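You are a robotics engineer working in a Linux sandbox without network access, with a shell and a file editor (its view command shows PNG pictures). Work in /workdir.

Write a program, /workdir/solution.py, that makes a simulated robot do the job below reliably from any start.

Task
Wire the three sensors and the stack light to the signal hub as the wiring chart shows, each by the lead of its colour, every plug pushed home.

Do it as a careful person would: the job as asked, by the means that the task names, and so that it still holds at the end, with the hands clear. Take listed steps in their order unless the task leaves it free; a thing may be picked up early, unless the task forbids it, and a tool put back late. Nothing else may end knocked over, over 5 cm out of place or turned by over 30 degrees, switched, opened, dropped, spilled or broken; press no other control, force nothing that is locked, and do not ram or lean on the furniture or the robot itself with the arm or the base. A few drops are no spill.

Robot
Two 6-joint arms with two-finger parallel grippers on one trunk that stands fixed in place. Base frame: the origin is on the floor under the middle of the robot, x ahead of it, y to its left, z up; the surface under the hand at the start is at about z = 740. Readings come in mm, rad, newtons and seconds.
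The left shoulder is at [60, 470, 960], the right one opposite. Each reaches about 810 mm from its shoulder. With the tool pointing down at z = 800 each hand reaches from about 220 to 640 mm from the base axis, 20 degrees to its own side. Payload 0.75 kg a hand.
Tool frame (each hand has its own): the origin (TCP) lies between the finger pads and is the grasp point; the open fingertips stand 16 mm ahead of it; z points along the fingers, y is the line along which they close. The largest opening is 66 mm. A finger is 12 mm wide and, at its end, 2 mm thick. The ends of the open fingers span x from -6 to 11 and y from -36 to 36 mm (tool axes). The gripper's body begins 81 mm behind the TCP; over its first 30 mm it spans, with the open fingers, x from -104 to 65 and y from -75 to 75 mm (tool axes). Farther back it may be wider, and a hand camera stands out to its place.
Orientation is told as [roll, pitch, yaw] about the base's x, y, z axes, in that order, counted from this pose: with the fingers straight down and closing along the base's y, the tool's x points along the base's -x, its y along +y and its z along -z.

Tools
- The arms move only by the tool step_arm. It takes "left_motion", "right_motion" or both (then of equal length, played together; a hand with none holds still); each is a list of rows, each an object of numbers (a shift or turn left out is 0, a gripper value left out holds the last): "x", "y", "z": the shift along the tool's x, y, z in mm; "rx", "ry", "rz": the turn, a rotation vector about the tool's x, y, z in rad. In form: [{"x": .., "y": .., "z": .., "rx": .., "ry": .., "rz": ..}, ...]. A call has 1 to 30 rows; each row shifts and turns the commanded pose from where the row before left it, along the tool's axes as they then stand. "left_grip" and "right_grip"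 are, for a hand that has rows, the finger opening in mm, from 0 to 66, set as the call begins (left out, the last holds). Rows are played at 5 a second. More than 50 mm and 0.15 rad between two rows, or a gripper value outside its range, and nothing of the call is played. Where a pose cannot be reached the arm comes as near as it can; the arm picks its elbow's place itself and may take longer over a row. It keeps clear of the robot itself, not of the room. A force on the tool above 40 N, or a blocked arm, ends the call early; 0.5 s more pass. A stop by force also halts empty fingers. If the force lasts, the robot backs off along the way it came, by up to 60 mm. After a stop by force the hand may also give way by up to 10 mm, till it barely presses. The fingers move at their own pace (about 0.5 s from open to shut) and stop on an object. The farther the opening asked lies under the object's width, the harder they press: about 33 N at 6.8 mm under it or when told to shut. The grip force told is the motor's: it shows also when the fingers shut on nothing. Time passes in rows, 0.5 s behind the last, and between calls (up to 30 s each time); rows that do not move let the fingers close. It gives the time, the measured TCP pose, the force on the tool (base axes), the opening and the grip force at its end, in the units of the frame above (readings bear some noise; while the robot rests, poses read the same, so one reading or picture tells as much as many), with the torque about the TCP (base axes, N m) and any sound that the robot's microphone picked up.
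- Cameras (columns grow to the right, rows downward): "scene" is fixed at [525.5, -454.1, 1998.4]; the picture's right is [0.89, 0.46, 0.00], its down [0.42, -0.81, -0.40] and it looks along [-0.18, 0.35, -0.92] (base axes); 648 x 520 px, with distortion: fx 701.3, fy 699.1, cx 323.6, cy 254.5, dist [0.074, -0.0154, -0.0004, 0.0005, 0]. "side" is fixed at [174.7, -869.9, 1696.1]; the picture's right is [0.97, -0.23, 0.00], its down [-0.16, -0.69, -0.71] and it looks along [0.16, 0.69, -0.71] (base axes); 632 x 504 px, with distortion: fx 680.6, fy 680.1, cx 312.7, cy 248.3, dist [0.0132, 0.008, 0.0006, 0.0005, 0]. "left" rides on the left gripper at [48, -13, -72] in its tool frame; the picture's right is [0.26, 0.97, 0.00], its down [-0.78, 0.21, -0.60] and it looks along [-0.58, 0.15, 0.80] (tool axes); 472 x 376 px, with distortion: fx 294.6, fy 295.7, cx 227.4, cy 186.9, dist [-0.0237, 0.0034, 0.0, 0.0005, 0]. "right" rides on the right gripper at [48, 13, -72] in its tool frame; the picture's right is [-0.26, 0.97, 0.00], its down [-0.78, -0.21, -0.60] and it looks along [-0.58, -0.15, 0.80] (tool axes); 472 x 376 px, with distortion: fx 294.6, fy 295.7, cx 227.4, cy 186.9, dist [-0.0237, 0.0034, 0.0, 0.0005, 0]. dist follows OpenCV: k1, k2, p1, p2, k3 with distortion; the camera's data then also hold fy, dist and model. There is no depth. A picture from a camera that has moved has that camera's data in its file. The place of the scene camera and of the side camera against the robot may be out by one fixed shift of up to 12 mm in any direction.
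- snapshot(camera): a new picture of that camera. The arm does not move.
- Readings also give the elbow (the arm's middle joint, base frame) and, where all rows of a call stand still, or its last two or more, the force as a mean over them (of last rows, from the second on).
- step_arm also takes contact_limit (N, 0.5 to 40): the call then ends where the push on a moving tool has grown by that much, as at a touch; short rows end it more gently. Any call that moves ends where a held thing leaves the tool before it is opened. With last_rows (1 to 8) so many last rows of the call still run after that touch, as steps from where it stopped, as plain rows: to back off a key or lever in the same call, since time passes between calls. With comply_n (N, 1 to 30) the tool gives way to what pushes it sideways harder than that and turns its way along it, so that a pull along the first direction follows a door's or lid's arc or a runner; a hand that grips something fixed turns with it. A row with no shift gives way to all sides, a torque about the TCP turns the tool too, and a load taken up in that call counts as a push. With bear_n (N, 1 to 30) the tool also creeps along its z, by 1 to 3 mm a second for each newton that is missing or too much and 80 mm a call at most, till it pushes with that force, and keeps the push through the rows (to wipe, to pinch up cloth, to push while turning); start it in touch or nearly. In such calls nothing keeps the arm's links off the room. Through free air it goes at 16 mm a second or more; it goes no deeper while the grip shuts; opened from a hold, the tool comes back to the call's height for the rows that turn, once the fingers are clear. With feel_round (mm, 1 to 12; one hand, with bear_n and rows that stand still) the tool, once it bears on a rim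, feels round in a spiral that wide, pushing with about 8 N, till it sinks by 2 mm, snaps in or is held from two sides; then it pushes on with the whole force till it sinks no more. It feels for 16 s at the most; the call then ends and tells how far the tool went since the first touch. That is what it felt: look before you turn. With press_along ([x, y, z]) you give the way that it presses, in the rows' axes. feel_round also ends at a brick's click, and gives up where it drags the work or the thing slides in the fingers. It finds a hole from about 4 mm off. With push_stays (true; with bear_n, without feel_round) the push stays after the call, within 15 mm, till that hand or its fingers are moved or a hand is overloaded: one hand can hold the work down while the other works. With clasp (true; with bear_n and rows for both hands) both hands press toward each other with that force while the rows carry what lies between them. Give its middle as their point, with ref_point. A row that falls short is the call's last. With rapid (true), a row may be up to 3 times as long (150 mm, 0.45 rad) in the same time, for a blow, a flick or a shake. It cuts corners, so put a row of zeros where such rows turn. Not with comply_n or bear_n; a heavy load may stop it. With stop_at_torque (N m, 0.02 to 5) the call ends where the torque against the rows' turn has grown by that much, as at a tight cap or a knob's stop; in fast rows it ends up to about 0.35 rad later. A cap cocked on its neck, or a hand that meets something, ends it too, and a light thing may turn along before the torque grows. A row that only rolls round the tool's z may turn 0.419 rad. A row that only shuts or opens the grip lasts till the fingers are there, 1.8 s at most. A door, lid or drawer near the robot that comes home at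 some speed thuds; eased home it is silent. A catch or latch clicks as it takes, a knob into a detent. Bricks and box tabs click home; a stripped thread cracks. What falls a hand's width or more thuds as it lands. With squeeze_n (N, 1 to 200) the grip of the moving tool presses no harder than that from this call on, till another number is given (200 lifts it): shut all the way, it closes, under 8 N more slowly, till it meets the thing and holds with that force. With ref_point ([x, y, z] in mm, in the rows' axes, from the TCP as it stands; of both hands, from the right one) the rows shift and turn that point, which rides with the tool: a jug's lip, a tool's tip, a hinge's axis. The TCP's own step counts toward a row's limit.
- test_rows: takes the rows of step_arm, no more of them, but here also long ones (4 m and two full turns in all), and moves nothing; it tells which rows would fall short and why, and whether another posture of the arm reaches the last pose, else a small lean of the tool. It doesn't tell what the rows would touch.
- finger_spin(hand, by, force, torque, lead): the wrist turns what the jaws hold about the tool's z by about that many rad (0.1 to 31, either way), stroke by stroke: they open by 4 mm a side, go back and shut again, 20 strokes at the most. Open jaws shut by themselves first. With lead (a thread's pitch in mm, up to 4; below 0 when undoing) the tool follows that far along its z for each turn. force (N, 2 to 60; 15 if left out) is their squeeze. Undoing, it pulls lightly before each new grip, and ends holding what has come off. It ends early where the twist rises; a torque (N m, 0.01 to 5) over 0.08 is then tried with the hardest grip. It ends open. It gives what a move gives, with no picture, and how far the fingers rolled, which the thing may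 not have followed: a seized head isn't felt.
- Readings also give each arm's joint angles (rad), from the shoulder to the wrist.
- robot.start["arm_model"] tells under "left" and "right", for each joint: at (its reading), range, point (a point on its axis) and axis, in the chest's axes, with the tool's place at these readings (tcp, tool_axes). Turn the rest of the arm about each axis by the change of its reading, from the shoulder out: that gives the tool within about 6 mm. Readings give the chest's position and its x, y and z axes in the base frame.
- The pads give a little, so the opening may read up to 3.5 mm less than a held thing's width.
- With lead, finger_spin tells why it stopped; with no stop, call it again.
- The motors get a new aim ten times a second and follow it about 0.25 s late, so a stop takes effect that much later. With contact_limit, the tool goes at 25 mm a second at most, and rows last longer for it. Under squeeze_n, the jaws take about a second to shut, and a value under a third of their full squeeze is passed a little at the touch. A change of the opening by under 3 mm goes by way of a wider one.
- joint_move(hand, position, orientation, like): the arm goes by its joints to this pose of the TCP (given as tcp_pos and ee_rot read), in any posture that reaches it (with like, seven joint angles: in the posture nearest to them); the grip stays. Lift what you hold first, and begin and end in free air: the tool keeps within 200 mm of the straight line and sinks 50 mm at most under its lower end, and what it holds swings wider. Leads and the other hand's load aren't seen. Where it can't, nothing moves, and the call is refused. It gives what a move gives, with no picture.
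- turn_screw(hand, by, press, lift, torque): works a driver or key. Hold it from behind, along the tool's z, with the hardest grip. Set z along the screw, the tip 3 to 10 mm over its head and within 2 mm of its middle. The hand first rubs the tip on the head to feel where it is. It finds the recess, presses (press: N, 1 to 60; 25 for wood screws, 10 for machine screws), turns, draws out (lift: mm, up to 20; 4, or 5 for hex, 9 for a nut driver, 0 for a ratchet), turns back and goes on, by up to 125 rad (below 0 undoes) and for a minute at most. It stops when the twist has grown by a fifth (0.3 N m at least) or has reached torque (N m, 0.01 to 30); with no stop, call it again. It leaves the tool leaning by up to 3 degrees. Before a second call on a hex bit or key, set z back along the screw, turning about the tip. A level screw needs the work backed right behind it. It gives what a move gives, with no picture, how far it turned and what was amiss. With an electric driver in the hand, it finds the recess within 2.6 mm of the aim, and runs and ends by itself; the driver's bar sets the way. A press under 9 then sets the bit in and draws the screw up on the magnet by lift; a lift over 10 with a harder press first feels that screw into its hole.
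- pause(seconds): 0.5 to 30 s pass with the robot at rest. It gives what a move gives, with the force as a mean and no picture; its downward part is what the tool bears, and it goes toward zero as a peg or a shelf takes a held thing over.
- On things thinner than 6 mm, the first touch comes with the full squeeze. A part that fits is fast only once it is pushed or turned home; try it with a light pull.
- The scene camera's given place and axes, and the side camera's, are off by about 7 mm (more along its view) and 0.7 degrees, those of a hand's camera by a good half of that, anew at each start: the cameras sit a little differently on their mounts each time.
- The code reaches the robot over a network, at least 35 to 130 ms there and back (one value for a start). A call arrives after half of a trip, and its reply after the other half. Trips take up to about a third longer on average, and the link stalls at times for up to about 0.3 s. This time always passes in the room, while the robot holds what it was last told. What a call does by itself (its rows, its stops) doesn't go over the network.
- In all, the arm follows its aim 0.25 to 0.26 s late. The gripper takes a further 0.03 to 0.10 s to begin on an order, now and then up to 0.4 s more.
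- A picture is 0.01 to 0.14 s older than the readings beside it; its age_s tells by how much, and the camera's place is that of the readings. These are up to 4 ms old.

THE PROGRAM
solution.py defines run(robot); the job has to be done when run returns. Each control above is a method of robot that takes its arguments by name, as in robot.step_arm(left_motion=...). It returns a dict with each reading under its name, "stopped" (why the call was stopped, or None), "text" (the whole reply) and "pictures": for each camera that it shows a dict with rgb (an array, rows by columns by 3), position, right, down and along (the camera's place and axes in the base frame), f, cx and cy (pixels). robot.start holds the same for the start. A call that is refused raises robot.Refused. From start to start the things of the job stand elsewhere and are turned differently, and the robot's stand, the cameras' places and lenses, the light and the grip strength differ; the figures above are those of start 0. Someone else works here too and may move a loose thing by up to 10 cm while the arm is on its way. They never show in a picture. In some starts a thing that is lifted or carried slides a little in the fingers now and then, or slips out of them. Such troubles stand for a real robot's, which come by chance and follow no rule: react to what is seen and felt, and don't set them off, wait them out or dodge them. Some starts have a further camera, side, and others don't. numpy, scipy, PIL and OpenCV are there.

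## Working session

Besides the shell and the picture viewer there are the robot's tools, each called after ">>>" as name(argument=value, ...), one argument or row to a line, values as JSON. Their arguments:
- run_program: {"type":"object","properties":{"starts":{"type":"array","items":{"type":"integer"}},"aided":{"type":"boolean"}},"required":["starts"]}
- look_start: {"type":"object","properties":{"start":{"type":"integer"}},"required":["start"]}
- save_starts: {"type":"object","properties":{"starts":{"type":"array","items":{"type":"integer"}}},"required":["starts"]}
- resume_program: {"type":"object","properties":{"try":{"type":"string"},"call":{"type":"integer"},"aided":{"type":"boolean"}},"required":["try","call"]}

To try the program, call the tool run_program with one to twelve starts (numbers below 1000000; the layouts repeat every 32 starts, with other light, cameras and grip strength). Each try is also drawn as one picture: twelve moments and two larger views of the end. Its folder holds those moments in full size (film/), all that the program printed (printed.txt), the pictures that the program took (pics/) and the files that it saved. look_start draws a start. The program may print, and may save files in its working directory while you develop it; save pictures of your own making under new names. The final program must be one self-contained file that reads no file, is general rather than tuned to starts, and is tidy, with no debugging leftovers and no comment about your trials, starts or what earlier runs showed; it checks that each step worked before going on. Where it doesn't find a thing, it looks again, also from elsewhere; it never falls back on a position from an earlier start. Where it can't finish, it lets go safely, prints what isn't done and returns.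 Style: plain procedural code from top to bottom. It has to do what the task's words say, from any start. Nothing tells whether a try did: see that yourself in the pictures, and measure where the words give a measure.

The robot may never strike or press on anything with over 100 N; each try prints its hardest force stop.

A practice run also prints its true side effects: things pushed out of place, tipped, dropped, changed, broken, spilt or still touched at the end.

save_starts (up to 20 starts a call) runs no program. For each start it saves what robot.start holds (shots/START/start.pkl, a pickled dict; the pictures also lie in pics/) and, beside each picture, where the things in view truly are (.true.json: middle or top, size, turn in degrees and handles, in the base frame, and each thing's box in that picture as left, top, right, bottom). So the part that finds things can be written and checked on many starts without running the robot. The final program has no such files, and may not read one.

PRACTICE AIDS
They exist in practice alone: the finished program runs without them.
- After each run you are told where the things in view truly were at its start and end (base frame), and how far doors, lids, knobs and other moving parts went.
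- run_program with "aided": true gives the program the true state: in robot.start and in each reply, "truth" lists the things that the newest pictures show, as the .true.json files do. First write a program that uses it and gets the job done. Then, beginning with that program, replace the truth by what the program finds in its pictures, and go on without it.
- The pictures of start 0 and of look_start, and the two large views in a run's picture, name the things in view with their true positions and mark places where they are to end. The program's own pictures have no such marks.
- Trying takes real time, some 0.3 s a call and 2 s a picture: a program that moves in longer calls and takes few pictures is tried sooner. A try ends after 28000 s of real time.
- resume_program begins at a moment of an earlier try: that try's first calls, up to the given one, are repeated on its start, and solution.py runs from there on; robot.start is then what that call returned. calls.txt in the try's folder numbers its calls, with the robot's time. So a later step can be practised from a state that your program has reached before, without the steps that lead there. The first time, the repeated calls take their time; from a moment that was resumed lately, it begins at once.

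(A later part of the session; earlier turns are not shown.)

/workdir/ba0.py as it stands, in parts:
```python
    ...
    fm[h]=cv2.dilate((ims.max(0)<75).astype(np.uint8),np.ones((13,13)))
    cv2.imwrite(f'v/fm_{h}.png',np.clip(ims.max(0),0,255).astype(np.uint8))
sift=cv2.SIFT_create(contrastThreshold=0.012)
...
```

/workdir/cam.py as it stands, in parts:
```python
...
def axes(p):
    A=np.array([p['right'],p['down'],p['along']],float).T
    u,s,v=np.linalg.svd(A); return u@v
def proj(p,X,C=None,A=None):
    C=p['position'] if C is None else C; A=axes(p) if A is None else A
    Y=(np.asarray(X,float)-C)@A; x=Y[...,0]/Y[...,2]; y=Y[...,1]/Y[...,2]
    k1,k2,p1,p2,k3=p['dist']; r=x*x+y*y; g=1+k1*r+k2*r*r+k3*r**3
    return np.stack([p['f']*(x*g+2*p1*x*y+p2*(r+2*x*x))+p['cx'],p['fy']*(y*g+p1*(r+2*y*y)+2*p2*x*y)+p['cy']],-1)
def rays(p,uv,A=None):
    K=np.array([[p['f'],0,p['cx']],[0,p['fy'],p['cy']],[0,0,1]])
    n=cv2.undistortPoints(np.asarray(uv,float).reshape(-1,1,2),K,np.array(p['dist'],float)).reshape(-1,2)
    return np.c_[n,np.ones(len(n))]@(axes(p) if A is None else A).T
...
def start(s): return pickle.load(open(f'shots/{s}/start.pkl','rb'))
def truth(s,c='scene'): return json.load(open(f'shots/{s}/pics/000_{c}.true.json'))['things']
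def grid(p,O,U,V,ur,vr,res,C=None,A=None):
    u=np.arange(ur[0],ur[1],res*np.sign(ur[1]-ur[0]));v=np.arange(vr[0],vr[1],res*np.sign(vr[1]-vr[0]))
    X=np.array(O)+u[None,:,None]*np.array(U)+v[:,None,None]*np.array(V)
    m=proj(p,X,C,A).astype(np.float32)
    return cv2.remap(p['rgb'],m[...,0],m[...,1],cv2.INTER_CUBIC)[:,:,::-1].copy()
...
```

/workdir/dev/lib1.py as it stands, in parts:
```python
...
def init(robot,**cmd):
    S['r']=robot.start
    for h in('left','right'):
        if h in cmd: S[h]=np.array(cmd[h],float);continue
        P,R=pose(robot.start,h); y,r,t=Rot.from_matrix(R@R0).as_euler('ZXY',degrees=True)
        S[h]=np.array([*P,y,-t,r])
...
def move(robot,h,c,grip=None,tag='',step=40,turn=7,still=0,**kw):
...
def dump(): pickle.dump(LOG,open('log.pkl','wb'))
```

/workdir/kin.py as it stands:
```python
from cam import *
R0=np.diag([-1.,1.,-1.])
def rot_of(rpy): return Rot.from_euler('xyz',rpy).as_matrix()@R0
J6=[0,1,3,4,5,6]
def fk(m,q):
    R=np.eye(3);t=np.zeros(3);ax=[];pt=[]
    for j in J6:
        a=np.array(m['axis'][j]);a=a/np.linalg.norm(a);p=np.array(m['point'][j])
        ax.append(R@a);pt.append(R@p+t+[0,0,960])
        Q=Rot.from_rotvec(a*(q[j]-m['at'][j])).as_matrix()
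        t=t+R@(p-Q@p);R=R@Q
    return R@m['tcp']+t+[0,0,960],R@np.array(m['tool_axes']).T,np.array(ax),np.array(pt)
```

```bash
cd /workdir; cat >> kin.py <<'E'
def ori(yaw,tilt=0,roll=0): return Rot.from_euler('ZXY',[yaw,roll,-tilt],degrees=True).as_matrix()@R0
def ik(m,P,R,q):
    q=np.array(q,float)
    for _ in range(30):
        p,r,ax,pt=fk(m,q);J=np.c_[np.cross(ax,p-pt),ax*200].T
        e=np.r_[P-p,200*Rot.from_matrix(R@r.T).as_rotvec()]
        q[J6]+=np.linalg.solve(J.T@J+np.eye(6),J.T@e)
    return q
E
python3 - <<'E'
from kin import *
L=pickle.load(open('runs/004_start0/log.pkl','rb'))
M=start(0)['arm_model'];prev={}
np.set_printoptions(precision=0,formatter={'float':lambda x:'%6.0f'%x})
for l in L:
    h=l[1]
    if h not in M:continue
    c=eval(l[0]);q=np.array(l[3][h+'_joint angles']);qc=ik(M[h],c[:3],ori(*c[3:]),q)
    print(h[0],'move',1000*(qc-prev.get(h,qc))[J6],'cmd-read',1000*(qc-q)[J6],'q',1000*q[[1,3]]);prev[h]=qc
E
python3 - <<'E'
from cam import *
L=pickle.load(open('runs/004_start0/log.pkl','rb'));C,A,X=pickle.load(open('ba0.pkl','rb'))
# triangulate hand-labelled ring centres
def tri(o):
    M=np.zeros((3,3));b=np.zeros(3)
    for i,u,v in o:
        d=rays(L[i][2],[u,v],A[i])[0];d/=np.linalg.norm(d);m=np.eye(3)-np.outer(d,d);M+=m;b+=m@C[i]
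    return np.linalg.solve(M,b)
print('lamp',tri([(0,224,212),(2,213,212),(5,204,184),(11,116,150)]))
print('flow',tri([(0,287,199),(2,291,194),(5,295,180),(7,170,266),(8,166,181),(11,255,124)]))
print('4',tri([(1,240,205),(3,234,205),(7,297,255),(8,287,162),(10,197,205),(11,412,96)]))
print('1',tri([(4,266,175),(6,317,187)]))
E
```

```text
r move [     0      0      0      0      0      0] cmd-read [    -0    -23     14      3    -11      1] q [     7   1778]
r move [   201    427   -594      0    167    201] cmd-read [    -1      8     -4      3     -5      1] q [   403   1203]
r move [  -168   -363    810   -166   -547    -83] cmd-read [     4    -24     13     -4     -5      7] q [    72   1995]
r move [   195    390   -572     -2    210    167] cmd-read [     2     16    -18     -2      6      3] q [   422   1454]
r move [    37    543   -978      9    435    -34] cmd-read [    -4     23    -39      3     18    -10] q [   958    497]
r move [  -390   -996   1827   -100  -1065   -527] cmd-read [    -2    -15      7     -4     -6     -1] q [     0   2278]
r move [   392    648   -940    -87    426    534] cmd-read [    -1     12    -13      1      4      1] q [   621   1358]
r move [  -275   -161    241    346     93   -441] cmd-read [    -4    -27      8     -1      3     -7] q [   499   1578]
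r move [   169   -143    350   -693   -442    684] cmd-read [    -1    -25      8     -8    -11      3] q [   353   1927]
r move [  -313    -34     68   1418   -132  -1364] cmd-read [    -3     -4      6     -7      1      5] q [   298   1997]
r move [   187    389   -674   -866    494    791] cmd-read [    -2      9     -9     -7      3     -4] q [   674   1339]
r move [   -70   -405    778   -848   -560    707] cmd-read [    -7    -22      8    -11     -5      7] q [   300   2100]
r move [   -49   -123   -362    987    796  -2290] cmd-read [     1     -5     -8     -4      2      2] q [   161   1754]
r move [    67     93   -131     -0     37  -1504] cmd-read [     3     14    -13     -3      6     -1] q [   234   1628]
r move [  -186   -146    387      0   -241   -535] cmd-read [    -0    -18      5     -7     -3      1] q [   120   1997]
r move [   -76    -28    343      0   -314    -76] cmd-read [    -5    -15      4     -7     -1      2] q [    89   2340]
r move [     9    103     65     -0   -168      9] cmd-read [     1     15      6     -7     -3      8] q [   162   2403]
r move [   -54    177   -249     88    416   -117] cmd-read [    -2     15     -6    -11      1      6] q [   340   2166]
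r move [   407     85   -401    -89    -28    469] cmd-read [     8     12    -11     -6      0     11] q [   428   1770]
r move [    67    489   -908     -0    420    590] cmd-read [     2     16    -23     -1     13      6] q [   913    874]
l move [     0      0      0      0      0      0] cmd-read [     9     22    -20      1      1      6] q [   -38   1812]
l move [   201    427   -594      0    167    201] cmd-read [     4      3      2      4      2      1] q [   408   1196]
l move [  -168   -363    810   -166   -547    -83] cmd-read [    -7    -24     13     -2    -11     -4] q [    72   1995]
l move [   195    390   -572     -2    210    167] cmd-read [     6      3      5      0     -6      7] q [   435   1431]
l move [    37    544   -981      9    437    -35] cmd-read [     1    -22     54      5    -31      4] q [  1005    401]
l move [  -390   -998   1830   -100  -1067   -526] cmd-read [    -8    -20     11      5     -6    -11] q [     5   2274]
l move [   410    723  -1078   -111    606    872] cmd-read [     3      5     -1      6      1      2] q [   703   1208]
l move [  -294   -237    379    370    -87   -430] cmd-read [    -6    -25      6      6      2     -6] q [   497   1580]
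l move [   211    -65    217   -667   -205    632] cmd-read [     6    -24     11     -5     -5      5] q [   431   1791]
l move [  -254     43    -49    471    -25   -553] cmd-read [     1     12    -10     -3      8      2] q [   438   1763]
l move [   -32   -295     -7    195    386  -1899] cmd-read [     6    -28     -3     -6     -2      2] q [   183   1749]
l move [    66     92   -131     -0     37  -1505] cmd-read [     4     14    -12     -1      6     -0] q [   234   1627]
l move [  -186   -146    387     -0   -241    -11] cmd-read [    -2    -18      5     -3     -8     -1] q [   120   1997]
l move [   -78     63    208     -0   -272    -78] cmd-read [    -0     23      2     -6    -10      4] q [   143   2208]
l move [     1     91     60     -0   -152      2] cmd-read [     1     20      6     -8     -8      5] q [   237   2265]
l move [   359    433   -966      0    532     10] cmd-read [    -0     13    -21      2     11     -8] q [   677   1326]
lamp [ 459.13 -248.36  787.03]
flow [ 459.34 -168.36  786.25]
4 [457.25 -77.81 786.55]
1 [455.6   71.6  785.45]
```

```bash
cd /workdir; python3 - <<'E'
from cam import *
L=pickle.load(open('runs/004_start0/log.pkl','rb'));C,A,X=pickle.load(open('ba0.pkl','rb'))
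fm={h:cv2.dilate((cv2.imread(f'v/fm_{h}.png',0)<75).astype(np.uint8),np.ones((9,9))) for h in('left','right')}
print(np.histogram(X[X[:,0]<440,2],np.arange(730,760,2)))
O=np.array([456.5,-3,741]);a=np.radians(.63);U=np.array([-np.sin(a),np.cos(a),0]);N=np.array([np.cos(a),np.sin(a),0])
def fuse(O,U,V,ur,vr,res,idx):
    S=[]
    for i in idx:
        p=dict(L[i][2]);im=p['rgb'].astype(np.float32)+1;im[fm[L[i][1]]>0]=0;p['rgb']=im
        g=grid(p,O,U,V,ur,vr,res,C[i],A[i]);p['rgb']=np.repeat((fm[L[i][1]]==0)[...,None],3,2).astype(np.float32)
        g[grid(p,O,U,V,ur,vr,res,C[i],A[i])<.99]=np.nan;S.append(g)
    return np.nan_to_num(np.nanmedian(S,0)).clip(0,255).astype(np.uint8)
def ticks(im,ur,vr,k):
    for u in range(ur[0],ur[1],-10):
        x=int((ur[0]-u)*k);cv2.line(im,(x,0),(x,12),(0,255,255));cv2.putText(im,str(u),(x-12,26),0,.4,(0,255,255))
    for v in range(vr[0],vr[1],-10):
        y=int((vr[0]-v)*k);cv2.line(im,(0,y),(10,y),(0,255,255));cv2.putText(im,str(v),(12,y+4),0,.4,(0,255,255))
    return im
a=ticks(fuse(O,U,[0,0,1],(290,-30),(100,-20),1/6,[4,6,24,25,27,28,29,30,31]),(290,-30),(100,-20),6)
b=ticks(fuse(O,U,[0,0,1],(30,-290),(100,-20),1/6,[2,3,5,6,7,8,9,10,11]),(30,-290),(100,-20),6)
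cv2.imwrite('v/a.png',np.vstack([a,b]))
E
```

```text
(array([ 6,  3, 12, 15, 32, 49, 44, 29, 28, 15, 10,  6,  6,  7]), array([730, 732, 734, 736, 738, 740, 742, 744, 746, 748, 750, 752, 754, 756, 758]))
```

View /workdir/v/a.png

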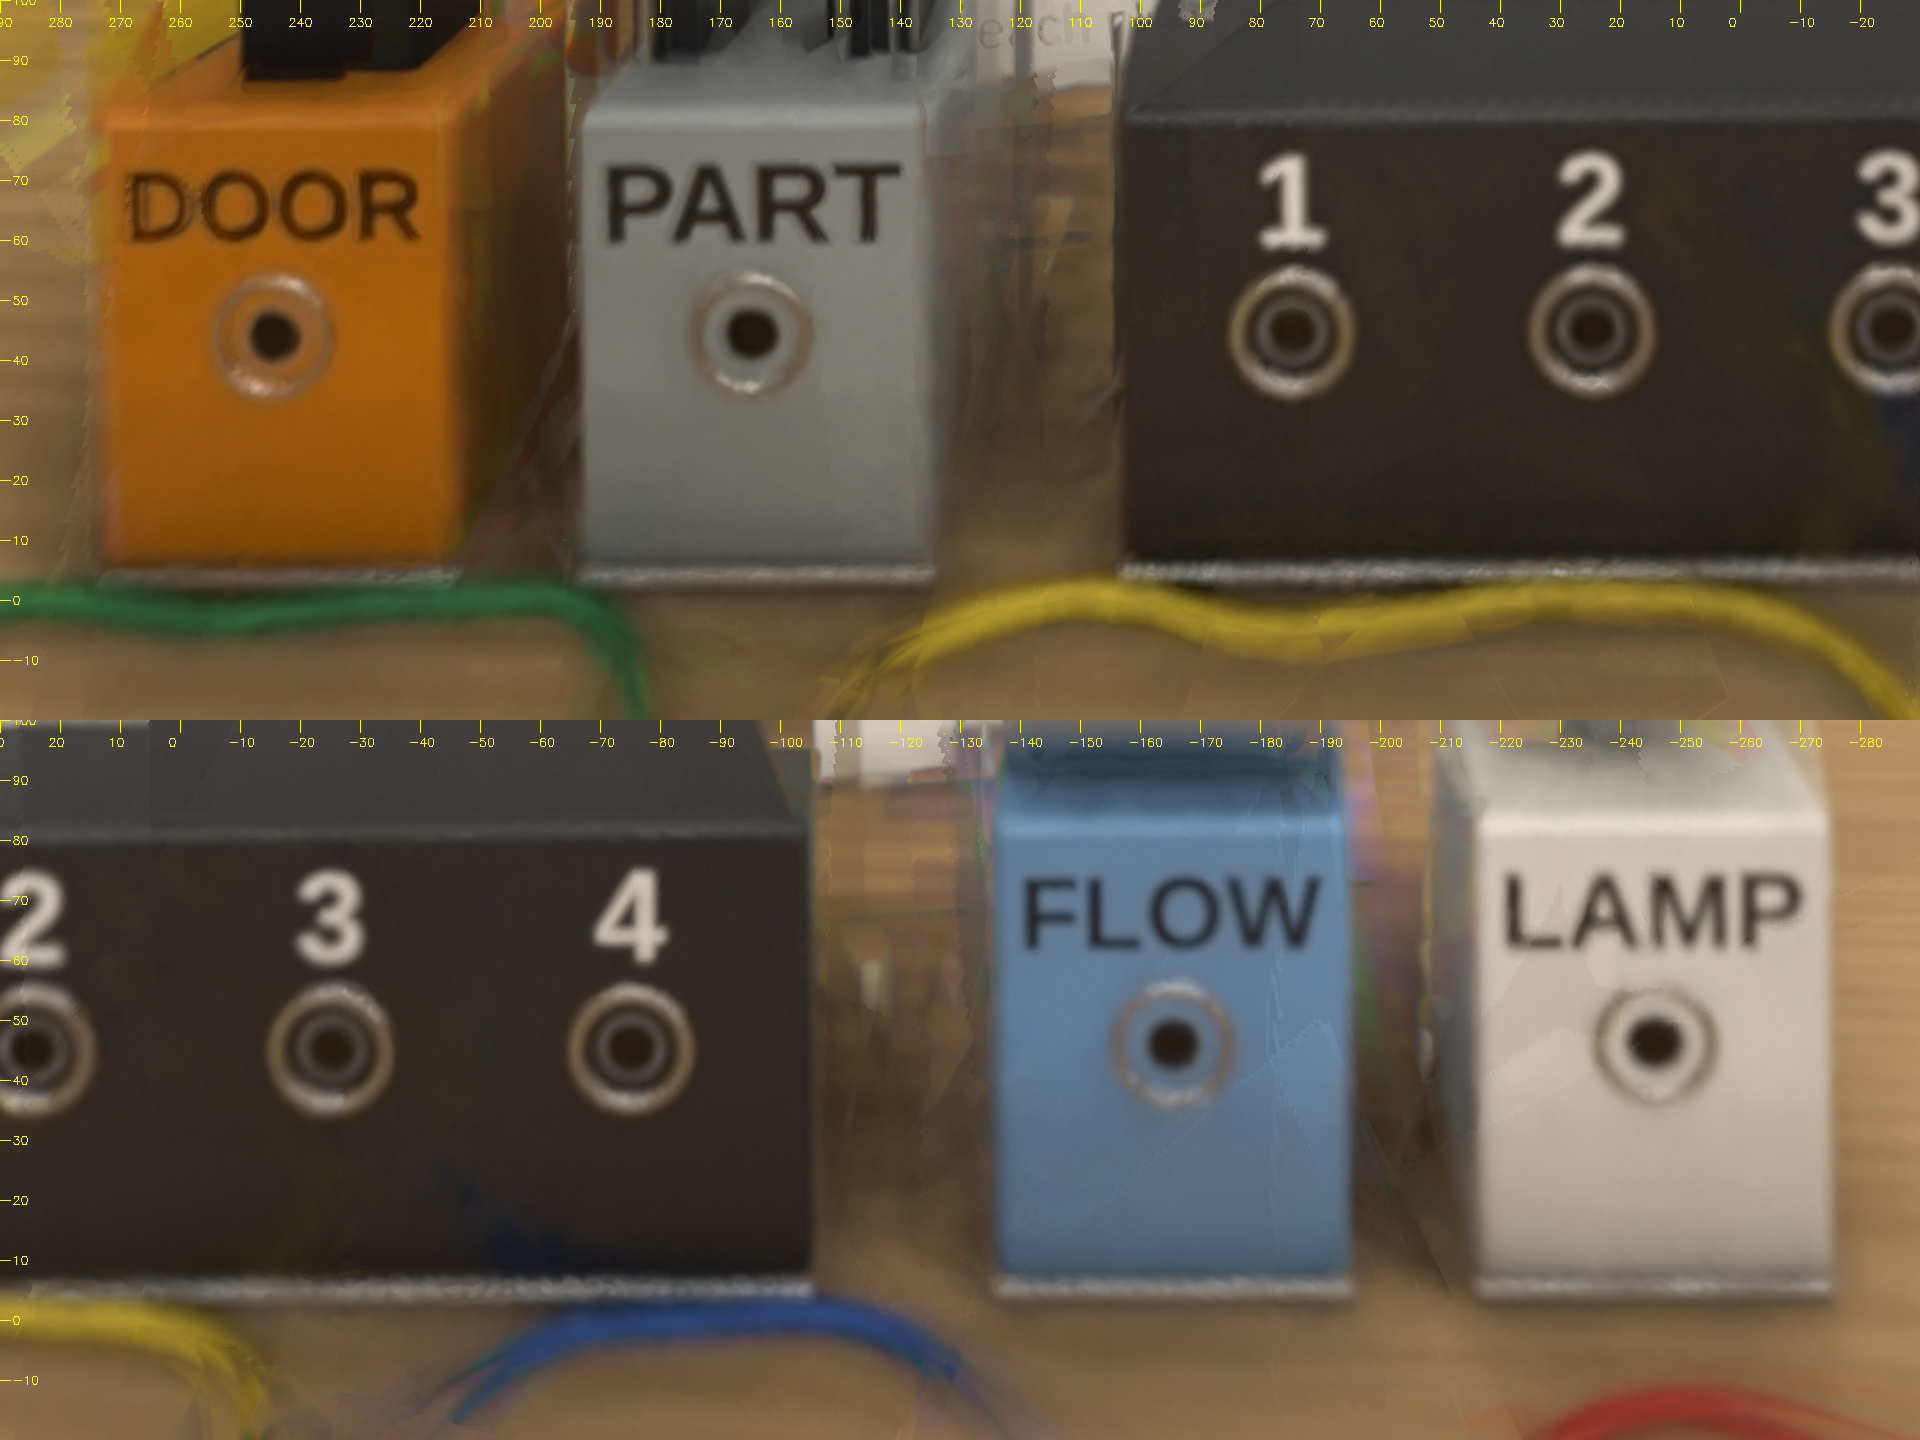

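```bash
cd /workdir; python3 - <<'E'
from cam import *
from scipy.optimize import least_squares
p=start(2)['pictures']['scene']
q=np.array([(406,1190),(642,1048),(866,913),(975,851),(1072,791),(1165,737),(1307,652),(1421,582),(320,1430),(505,1308),(800,1112)])/5+[109.5,99.5]
Y=np.array([[0,y,44] for y in(245,165,75,25,-25,-75,-165,-245)]+[[-1,275,2],[-1,215,2],[-1,104,2]],float)
T=[t for t in truth(2) if 'plug' in t['name']]
for t in T:print(t['name'],t['centre'],proj(p,t['centre']),t['box'])
def res(v):
    X=Y@Rot.from_euler('z',v[2]).as_matrix().T+[v[0],v[1],740]
    return np.r_[(proj(p,X,p['position']+v[3:6],Rot.from_rotvec(v[6:9]).as_matrix()@axes(p))-q).ravel(),v[3:6]/5*.5,v[6:]/.008*.5]
s=least_squares(res,[540,-100,0,0,0,0,0,0,0],x_scale='jac');print(s.x,np.degrees(s.x[6:]),s.fun)
E
```

```text
yellow plug [362.0, 58.0, 747.0] [369.88 374.99] [354, 337, 397, 360]
yellow plug [349.0, -5.0, 747.0] [404.27 355.1 ] [388, 319, 430, 340]
green plug [431.0, 244.0, 747.0] [213.23 441.07] [203, 396, 236, 430]
green plug [404.0, 187.0, 747.0] [272.06 419.84] [262, 377, 297, 408]
red plug [331.0, -240.0, 747.0] [484.01 292.9 ] [468, 264, 509, 274]
red plug [366.0, -293.0, 747.0] [472.61 277.13] [458, 249, 496, 259]
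blue plug [375.0, -113.0, 747.0] [420.   317.82] [403, 286, 447, 300]
blue plug [388.0, -176.0, 747.0] [429.16 299.93] [413, 269, 453, 282]
[500.21 -56.94  -0.    -0.    -0.    -5.62   0.02   0.02   0.  ] [1.18 1.18 0.  ] [-0.51 -0.56 -0.26 -0.28 -0.38  0.26 -0.52 -0.18 -0.12  0.09 -0.54  0.13  0.29 -0.19  0.33  0.29  0.01  0.48  1.05 -0.22  0.63  0.35 -0.   -0.   -0.56  1.29
  1.29  0.  ]
```

```bash
cd /workdir; cat > dev/e3.py <<'E'
def run(robot):
    init(robot)
    move(robot,'left',[250,430,1050,0])
    h='right';T=[]
    c=np.array([380,-100,840,0,30,0.])
    def go(still=0):
        r=move(robot,h,c,still=still);T.append((c.copy(),{k:v for k,v in r.items() if k not in('pictures','truth')}))
    go();go();go(10)
    for d in [[0,0,-3]]*4+[[0,0,3]]*12+[[0,0,0]]*2+[[0,0,-3]]*12+[[3,0,0]]*8+[[-3,0,0]]*8+[[0,2,0]]*6+[[0,-2,0]]*6+[[0,0,25],[0,0,-25]]*2:
        c[:3]+=d;go()
    pickle.dump(T,open('T.pkl','wb'))
E
cat dev/lib1.py dev/e3.py > solution.py
```

```text
(no output)
```

>>> run_program(
  starts=[0,1],
  aided=true,
)

```text
start 0: the program ran to its end; ended at 61 s after 66 calls; force stops 0; side effects: none; picture: runs/005_start0/film.png
truly, at the start (base frame, mm): yellow lead middle [426.0, 60.0, 743.0]; yellow plug middle [357.0, 77.0, 747.0], turned 76.0 degrees; yellow plug middle [341.0, 15.0, 747.0], turned 76.0 degrees; green lead middle [412.0, 253.0, 743.0]; green plug middle [312.0, 295.0, 747.0], turned 101.0 degrees; green plug middle [324.0, 232.0, 747.0], turned 101.0 degrees; red lead middle [372.0, -246.0, 743.0]; red plug middle [258.0, -254.0, 747.0], turned 110.0 degrees; red plug middle [280.0, -314.0, 747.0], turned 110.0 degrees; blue lead middle [390.0, -77.0, 743.0]; blue plug middle [273.0, -65.0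, 747.0], turned 116.0 degrees; blue plug middle [301.0, -123.0, 747.0], turned 116.0 degrees; wiring chart middle [677.0, 7.0, 873.0], turned -81.0 degrees
truly, at the end (base frame, mm): yellow lead middle [426.0, 60.0, 743.0]; yellow plug middle [357.0, 77.0, 747.0], turned 76.0 degrees; yellow plug middle [341.0, 15.0, 747.0], turned 76.0 degrees; green lead middle [412.0, 253.0, 743.0]; green plug middle [312.0, 295.0, 747.0], turned 101.0 degrees; green plug middle [324.0, 232.0, 747.0], turned 101.0 degrees; red lead middle [372.0, -246.0, 743.0]; red plug middle [258.0, -254.0, 747.0], turned 110.0 degrees; red plug middle [280.0, -314.0, 747.0], turned 110.0 degrees; blue lead middle [390.0, -77.0, 743.0]; blue plug middle [273.0, -65.0, 747.0], turned 116.0 degrees; blue plug middle [301.0, -123.0, 747.0], turned 116.0 degrees; wiring chart middle [677.0, 7.0, 873.0], turned -81.0 degrees; red wiping cloth middle [380.0, 648.0, 756.0], its own corners [[272.0, 686.0, 742.0], [272.0, 614.0, 741.0], [479.0, 564.0, 761.0], [378.0, 723.0, 748.0]], 35% lying open
.2] gap 66.0 0.0 q [1.037, 0.532, 0.0, 1.738, -0.696, 0.728, 1.527] None
 right t 50.0 P [378.4 -96.7 823.3] err [-1.6 -2.7 -4.7] rot err [-0.45  0.49  0.03] F [-2.1, -4.8, -2.4] gap 66.0 0.0 q [1.04, 0.532, 0.0, 1.731, -0.693, 0.733, 1.527] None
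 right t 51.0 P [378.9 -94.7 824.7] err [-1.1 -2.7 -3.3] rot err [-0.25  0.32  0.03] F [-2.4, -5.4, -0.9] gap 66.0 0.1 q [1.04, 0.532, 0.0, 1.724, -0.693, 0.735, 1.527] None
 right t 51.9 P [379.6 -92.5 826.8] err [-0.4 -2.5 -1.2] rot err [ 0.    0.21 -0.06] F [-3.1, -6.5, -0.4] gap 66.0 0.1 q [1.042, 0.532, 0.0, 1.717, -0.689, 0.738, 1.527] None
 right t 52.7 P [379.6 -90.2 828.5] err [-0.4 -2.2  0.5] rot err [ 0.15  0.09 -0.09] F [-3.4, -6.1, 0.7] gap 66.0 0.0 q [1.045, 0.532, 0.0, 1.709, -0.688, 0.744, 1.525] None
 right t 53.5 P [379.6 -90.1 828.6] err [-0.4 -0.1  0.6] rot err [ 0.15  0.09 -0.09] F [0.3, 1.6, 0.3] gap 66.0 0.0 q [1.045, 0.532, 0.0, 1.709, -0.688, 0.744, 1.525] None
 right t 54.4 P [379.6 -90.2 828.5] err [-0.4  1.8  0.5] rot err [ 0.15  0.09 -0.09] F [1.5, 3.7, 1.4] gap 66.0 0.0 q [1.045, 0.532, 0.0, 1.709, -0.688, 0.744, 1.525] None
 right t 55.2 P [378.9 -91.8 826.7] err [-1.1  2.2 -1.3] rot err [-0.    0.21  0.11] F [2.7, 5.0, 0.0] gap 66.0 0.1 q [1.044, 0.532, 0.0, 1.716, -0.691, 0.738, 1.525] None
 right t 56.1 P [378.4 -94.3 824.9] err [-1.6  1.7 -3.1] rot err [-0.25  0.26  0.14] F [3.1, 6.7, -1.2] gap 66.0 0.1 q [1.042, 0.532, 0.0, 1.724, -0.693, 0.735, 1.527] None
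 right t 57.0 P [379.  -97.  822.8] err [-1.   1.  -5.2] rot err [-0.45  0.38  0.14] F [2.4, 6.5, -0.7] gap 66.0 0.0 q [1.038, 0.532, 0.0, 1.733, -0.696, 0.73, 1.529] None
 right t 57.8 P [ 378.3 -100.4  820.4] err [-1.7 -0.4 -7.6] rot err [-0.7   0.6   0.12] F [3.1, 8.2, -1.6] gap 66.0 0.0 q [1.037, 0.531, 0.0, 1.744, -0.7, 0.726, 1.531] None
 right t 58.6 P [ 376.4 -103.4  837.4] err [ -3.6  -3.4 -15.6] rot err [-1.3   1.    0.18] F [0.5, -0.4, -4.7] gap 66.0 0.0 q [1.037, 0.49, 0.0, 1.742, -0.661, 0.768, 1.478] None
 right t 59.5 P [380.5 -96.9 836. ] err [0.5 3.1 8. ] rot err [ 0.84 -0.31 -0.2 ] F [1.0, 1.2, 3.5] gap 66.0 0.0 q [1.035, 0.499, 0.0, 1.742, -0.696, 0.73, 1.532] None
 right t 60.4 P [ 376.5 -103.2  838. ] err [ -3.5  -3.2 -15. ] rot err [-1.3   1.    0.13] F [0.1, 0.1, -3.9] gap 66.0 0.0 q [1.035, 0.489, 0.0, 1.742, -0.661, 0.768, 1.477] None
 right t 61.3 P [381.4 -97.5 837.3] err [1.4 2.5 9.3] rot err [ 0.84 -0.31 -0.03] F [1.2, 1.6, 2.7] gap 66.0 0.0 q [1.033, 0.497, 0.0, 1.742, -0.695, 0.728, 1.524] None

start 1: the program ran to its end; ended at 57 s after 66 calls; force stops 0; side effects: none; picture: runs/005_start1/film.png
truly, at the start (base frame, mm): yellow lead middle [448.0, -102.0, 744.0]; yellow plug middle [384.0, 6.0, 747.0], turned 59.0 degrees; yellow plug middle [352.0, -49.0, 747.0], turned 59.0 degrees; green lead middle [488.0, 152.0, 743.0]; green plug middle [420.0, 194.0, 747.0], turned 97.0 degrees; green plug middle [427.0, 131.0, 747.0], turned 97.0 degrees; red lead middle [409.0, -238.0, 743.0]; red plug middle [298.0, -264.0, 747.0], turned 119.0 degrees; red plug middle [329.0, -320.0, 747.0], turned 119.0 degrees; blue lead middle [411.0, -110.0, 743.0]; blue plug middle [296.0, -108.0, 747.0], turned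 105.0 degrees; blue plug middle [313.0, -170.0, 747.0], turned 105.0 degrees
truly, at the end (base frame, mm): yellow lead middle [448.0, -102.0, 744.0]; yellow plug middle [384.0, 6.0, 747.0], turned 59.0 degrees; yellow plug middle [352.0, -49.0, 747.0], turned 59.0 degrees; green lead middle [488.0, 152.0, 743.0]; green plug middle [420.0, 194.0, 747.0], turned 97.0 degrees; green plug middle [427.0, 131.0, 747.0], turned 97.0 degrees; red lead middle [409.0, -238.0, 743.0]; red plug middle [298.0, -264.0, 747.0], turned 119.0 degrees; red plug middle [329.0, -320.0, 747.0], turned 119.0 degrees; blue lead middle [411.0, -110.0, 743.0]; blue plug middle [296.0, -108.0, 747.0], turned 105.0 degrees; blue plug middle [313.0, -170.0, 747.0], turned 105.0 degrees; wiring chart middle [749.0, -122.0, 873.0], turned -80.0 degrees; red wiping cloth middle [429.0, 548.0, 756.0], its own corners [[322.0, 586.0, 742.0], [321.0, 514.0, 741.0], [529.0, 464.0, 761.0], [428.0, 623.0, 748.0]], 35% lying open
6, -2.6, -2.8] gap 65.9 0.0 q [1.035, 0.536, 0.0, 1.738, -0.707, 0.731, 1.532] None
 right t 46.7 P [380.1 -98.1 822. ] err [ 0.1 -4.1 -6. ] rot err [-0.8   0.2   0.06] F [-2.1, -4.2, -1.4] gap 65.9 0.1 q [1.038, 0.536, 0.0, 1.731, -0.703, 0.735, 1.532] None
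 right t 47.5 P [380.6 -95.5 824.2] err [ 0.6 -3.5 -3.8] rot err [-0.6   0.09  0.  ] F [-1.5, -4.4, -1.3] gap 65.9 0.1 q [1.04, 0.536, 0.0, 1.723, -0.7, 0.74, 1.531] None
 right t 48.2 P [380.6 -93.3 826.1] err [ 0.6 -3.3 -1.9] rot err [-0.45  0.03 -0.03] F [-2.3, -5.8, -1.2] gap 65.9 0.0 q [1.042, 0.536, 0.0, 1.716, -0.698, 0.744, 1.531] None
 right t 49.0 P [381.3 -90.7 828.7] err [ 1.3 -2.7  0.7] rot err [-0.2 -0.2 -0. ] F [-2.4, -5.9, 1.0] gap 65.9 0.0 q [1.044, 0.536, 0.0, 1.705, -0.695, 0.749, 1.527] None
 right t 49.8 P [381.4 -90.6 828.8] err [ 1.4 -0.6  0.8] rot err [-0.2 -0.2 -0. ] F [0.0, -0.3, 1.6] gap 65.9 0.0 q [1.044, 0.536, 0.0, 1.703, -0.695, 0.749, 1.527] None
 right t 50.6 P [381.3 -90.6 828.8] err [1.3 1.4 0.8] rot err [-0.2 -0.2 -0. ] F [1.2, 2.4, 1.4] gap 65.9 0.0 q [1.044, 0.536, 0.0, 1.705, -0.695, 0.749, 1.527] None
 right t 51.4 P [380.5 -93.2 826.3] err [ 0.5  0.8 -1.7] rot err [-0.5  -0.08  0.11] F [2.2, 3.9, 0.5] gap 65.9 0.0 q [1.044, 0.536, 0.0, 1.714, -0.698, 0.745, 1.527] None
 right t 52.1 P [379.7 -95.8 824.1] err [-0.3  0.2 -3.9] rot err [-0.7   0.09  0.23] F [2.6, 4.4, -1.0] gap 65.9 0.1 q [1.042, 0.536, 0.0, 1.723, -0.702, 0.74, 1.529] None
 right t 52.9 P [379.9 -98.6 821.8] err [-0.1 -0.6 -6.2] rot err [-1.04  0.2   0.09] F [3.2, 6.0, -1.5] gap 65.9 0.1 q [1.038, 0.536, 0.0, 1.733, -0.703, 0.737, 1.529] None
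 right t 53.7 P [ 379.7 -102.1  819.3] err [-0.3 -2.1 -8.7] rot err [-1.3   0.37  0.06] F [3.4, 6.5, -1.5] gap 65.9 0.1 q [1.035, 0.536, 0.0, 1.742, -0.705, 0.731, 1.531] None
 right t 54.5 P [ 377.8 -104.5  837.5] err [ -2.2  -4.5 -15.5] rot err [-1.65  0.65  0.15] F [0.8, 1.3, -4.0] gap 65.9 0.1 q [1.035, 0.492, 0.0, 1.742, -0.67, 0.77, 1.482] None
 right t 55.2 P [381.6 -99.2 835.3] err [1.6 0.8 7.3] rot err [ 0.2  -0.42  0.  ] F [-0.5, -1.4, 2.4] gap 65.9 0.1 q [1.033, 0.501, 0.0, 1.742, -0.702, 0.737, 1.527] None
 right t 56.0 P [ 377.6 -104.9  837.3] err [ -2.4  -4.9 -15.7] rot err [-1.75  0.82  0.04] F [-0.3, -1.1, -4.3] gap 65.9 0.0 q [1.035, 0.494, 0.0, 1.74, -0.668, 0.775, 1.48] None
 right t 56.8 P [381.4 -98.1 836.7] err [1.4 1.9 8.7] rot err [ 0.25 -0.48 -0.26] F [0.9, 1.0, 1.8] gap 65.9 0.0 q [1.037, 0.501, 0.0, 1.738, -0.702, 0.74, 1.531] None
```

```bash
cd /workdir; python3 - <<'E'
from kin import *
np.set_printoptions(precision=0,formatter={'float':lambda x:'%5.0f'%x})
T=pickle.load(open('runs/005_start0/T.pkl','rb'));M=start(0)['arm_model']['right']
q0=np.array(T[0][1]['right_joint angles'])
for c,r in T:
    q=np.array(r['right_joint angles']);qc=ik(M,c[:3],ori(*c[3:]),q)
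    qq=ik(M,r['right_tcp_pos'],rot_of(r['right_ee_rot']),q)
    print(c[:3],'read',1000*(q-q0)[J6],'lag',1000*(qc-q)[J6],'F',np.array(r['right_ft_force']))
E
```

```text
[  380  -100   840] read [    0     0     0     0     0     0] lag [    1    21     7   -19    -5    14] F [    0     2     2]
[  380  -100   840] read [    0     5     3    -9    -5     5] lag [    1    16     4   -10    -0     9] F [    1     2     3]
[  380  -100   840] read [    0     5     5   -12    -5     8] lag [    1    16     2    -7    -0     6] F [    1     0     3]
[  380  -100   837] read [    0    12     5   -16    -7    15] lag [    1    15     3    -8    -4     6] F [    0    -0     3]
[  380  -100   834] read [    0    17     7   -23   -16    24] lag [    1    16     3    -7    -1     4] F [    0     3     4]
[  380  -100   831] read [    0    24     7   -30   -21    31] lag [    1    15     4    -5    -2     5] F [    1     1     3]
[  380  -100   828] read [    0    29    10   -37   -28    43] lag [    1    16     3    -4    -1     0] F [    1     2     4]
[  380  -100   831] read [    0    29    10   -37   -28    43] lag [    1    10     1     2     5    -7] F [    2     2     2]
[  380  -100   834] read [    0    31    10   -32   -24    33] lag [    1     2    -0     2     7    -5] F [   -0     0    -0]
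[  380  -100   837] read [    0    31    10   -25   -19    27] lag [    1    -4    -2     1     8    -6] F [    0    -0    -1]
[  380  -100   840] read [    0    31    10   -19   -12    17] lag [    1   -10    -3    -0     7    -3] F [    0    -1    -3]
[  380  -100   843] read [    0    31    10   -14    -5    10] lag [    1   -16    -5     0     6    -3] F [   -0    -1    -1]
[  380  -100   846] read [    0    29    10   -11     0     5] lag [    1   -20    -7     2     7    -5] F [    1     1    -4]
[  380  -100   849] read [    0    28    10    -4     7    -6] lag [    1   -25    -9     0     6    -1] F [    0     1    -5]
[  380  -100   852] read [    0    21     9     0    10   -11] lag [    1   -24   -10     1     9    -3] F [    0     2    -5]
[  380  -100   855] read [    0    19     7     7    19   -18] lag [    1   -28   -10    -1     6    -3] F [   -1    -1    -5]
[  380  -100   858] read [    2    14     5    12    24   -23] lag [   -1   -28   -11    -1     8    -5] F [    1    -0    -5]
[  380  -100   861] read [    2     7     2    17    31   -32] lag [   -1   -27   -10    -1     7    -3] F [   -1    -2    -6]
[  380  -100   864] read [    2     0     0    21    37   -39] lag [   -1   -25   -10    -0     7    -3] F [   -0    -0    -6]
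[  380  -100   864] read [    2     0     0    21    38   -39] lag [   -1   -25   -10    -0     6    -3] F [   -1    -1    -5]
[  380  -100   864] read [    2    -2    -2    22    38   -39] lag [   -1   -23    -8    -1     6    -3] F [   -0     1    -5]
[  380  -100   861] read [    2    -4    -2    22    38   -39] lag [   -1   -16    -6    -6    -0     4] F [    1     2    -2]
[  380  -100   858] read [    0    -4    -2    17    35   -34] lag [    1   -10    -4    -6    -3     6] F [   -0     0    -2]
[  380  -100   855] read [    0    -4    -2    14    28   -28] lag [    1    -5    -1    -8    -3     7] F [    1     3    -0]
[  380  -100   852] read [    0    -4    -2     9    23   -20] lag [    1     1     1    -8    -4     6] F [   -0     1     0]
[  380  -100   849] read [    0    -4    -2     3    16   -14] lag [    1     7     3    -7    -3     7] F [   -0     0     2]
[  380  -100   846] read [    0    -4    -2    -2     7    -6] lag [    1    13     5    -7    -0     6] F [    0     2     3]
[  380  -100   843] read [    0    -2     0    -7     2     1] lag [    1    17     5    -7    -1     6] F [    0     2     2]
[  380  -100   840] read [    0     7     0   -12    -4     8] lag [    1    14     7    -7    -1     6] F [    2     2     3]
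[  380  -100   837] read [    0    14     2   -18    -9    17] lag [    1    13     6    -6    -2     4] F [    0     1     4]
[  380  -100   834] read [    0    21     2   -23   -16    24] lag [    1    12     8    -7    -1     4] F [    0     1     3]
[  380  -100   831] read [    0    26     7   -30   -23    31] lag [    1    13     4    -5    -0     5] F [    1     1     3]
[  380  -100   828] read [    0    31     7   -35   -28    38] lag [    1    14     6    -6    -1     5] F [    1     2     4]
[  383  -100   828] read [   -3    33     7   -35   -28    36] lag [   -2    16    -1    -3    -1    -1] F [   -1    -1     2]
[  386  -100   828] read [   -8    40     7   -35   -28    27] lag [   -3    13    -9    -0    -2    -1] F [   -6    -7     1]
[  389  -100   828] read [  -14    43     2   -32   -28    20] lag [   -3    14   -11    -1    -2    -3] F [   -5    -7     2]
[  392  -100   828] read [  -21    47    -4   -30   -30    13] lag [   -2    14   -13     0    -0    -4] F [   -4    -8     1]
[  395  -100   828] read [  -26    52   -12   -26   -31     1] lag [   -2    13   -12    -1     1    -1] F [   -5    -7     1]
[  398  -100   828] read [  -33    56   -19   -25   -31    -6] lag [   -1    13   -13     1     0    -3] F [   -5    -8     2]
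[  401  -100   828] read [  -36    59   -28   -19   -31   -14] lag [   -4    15   -12    -2     0    -3] F [   -6    -7     1]
[  404  -100   828] read [  -42    64   -37   -16   -31   -23] lag [   -4    14   -11    -2     1    -3] F [   -5    -7     1]
[  401  -100   828] read [  -42    66   -37   -16   -31   -20] lag [    2     8    -3    -5     0     3] F [   -1    -1     1]
[  398  -100   828] read [  -38    66   -37   -18   -31   -13] lag [    4     3     5    -6     0     4] F [    2     2     2]
[  395  -100   828] read [  -31    66   -33   -19   -31    -6] lag [    3    -1     9    -8     1     6] F [    4     4     1]
[  392  -100   828] read [  -26    66   -28   -21   -31     1] lag [    3    -5    11    -9     1     8] F [    3     3     0]
[  389  -100   828] read [  -19    66   -19   -26   -31    12] lag [    2    -9    10    -7     1     5] F [    4     4    -1]
[  386  -100   828] read [  -14    64    -9   -30   -31    22] lag [    3   -11     7    -5     1     4] F [    5     6    -2]
[  383  -100   828] read [   -7    64    -2   -32   -31    29] lag [    2   -15     8    -6     2     6] F [    4     6    -2]
[  380  -100   828] read [   -2    64     3   -33   -31    36] lag [    3   -19    10    -8     2     7] F [    5     6    -3]
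[  380   -98   828] read [    2    64     3   -33   -28    36] lag [    1   -14     2    -5     3     6] F [    1     1    -2]
[  380   -96   828] read [    4    64     3   -33   -26    36] lag [    2   -10    -6    -2     5     4] F [   -2    -4    -2]
[  380   -94   828] read [    7    64    -4   -30   -21    36] lag [    1    -6    -8    -3     4     2] F [   -2    -5    -2]
[  380   -92   828] read [    7    64   -11   -30   -19    36] lag [    3    -1    -9    -0     6     1] F [   -2    -5    -1]
[  380   -90   828] read [    9    64   -18   -26   -16    36] lag [    4     3   -10    -2     7    -1] F [   -3    -6    -0]
[  380   -88   828] read [   12    64   -26   -25   -10    34] lag [    3     8   -10    -0     5    -0] F [   -3    -6     1]
[  380   -90   828] read [   12    64   -26   -25   -10    34] lag [    1     3    -2    -3     1     1] F [    0     2     0]
[  380   -92   828] read [   12    64   -26   -25   -10    34] lag [   -2    -1     6    -5    -3     3] F [    2     4     1]
[  380   -94   828] read [   11    64   -19   -28   -16    34] lag [   -3    -6     7    -5    -1     4] F [    3     5     0]
[  380   -96   828] read [    9    64   -11   -30   -19    36] lag [   -3   -10     8    -5    -2     4] F [    3     7    -1]
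[  380   -98   828] read [    5    64    -2   -33   -24    38] lag [   -2   -14     7    -5    -1     4] F [    2     6    -1]
[  380  -100   828] read [    4    63     9   -37   -28    40] lag [   -3   -18     4    -4    -1     3] F [    3     8    -2]
[  380  -100   853] read [    4    22     7     2    14   -13] lag [   -3   -27    -9     1     7    -4] F [    0    -0    -5]
[  380  -100   828] read [    2    31     7   -33   -24    41] lag [   -1    14     6    -8    -5     2] F [    1     1     4]
[  380  -100   853] read [    2    21     7     2    14   -14] lag [   -1   -26    -9     1     7    -3] F [    0     0    -4]
[  380  -100   828] read [    0    29     7   -32   -26    33] lag [    1    16     6    -9    -3    10] F [    1     2     3]
```

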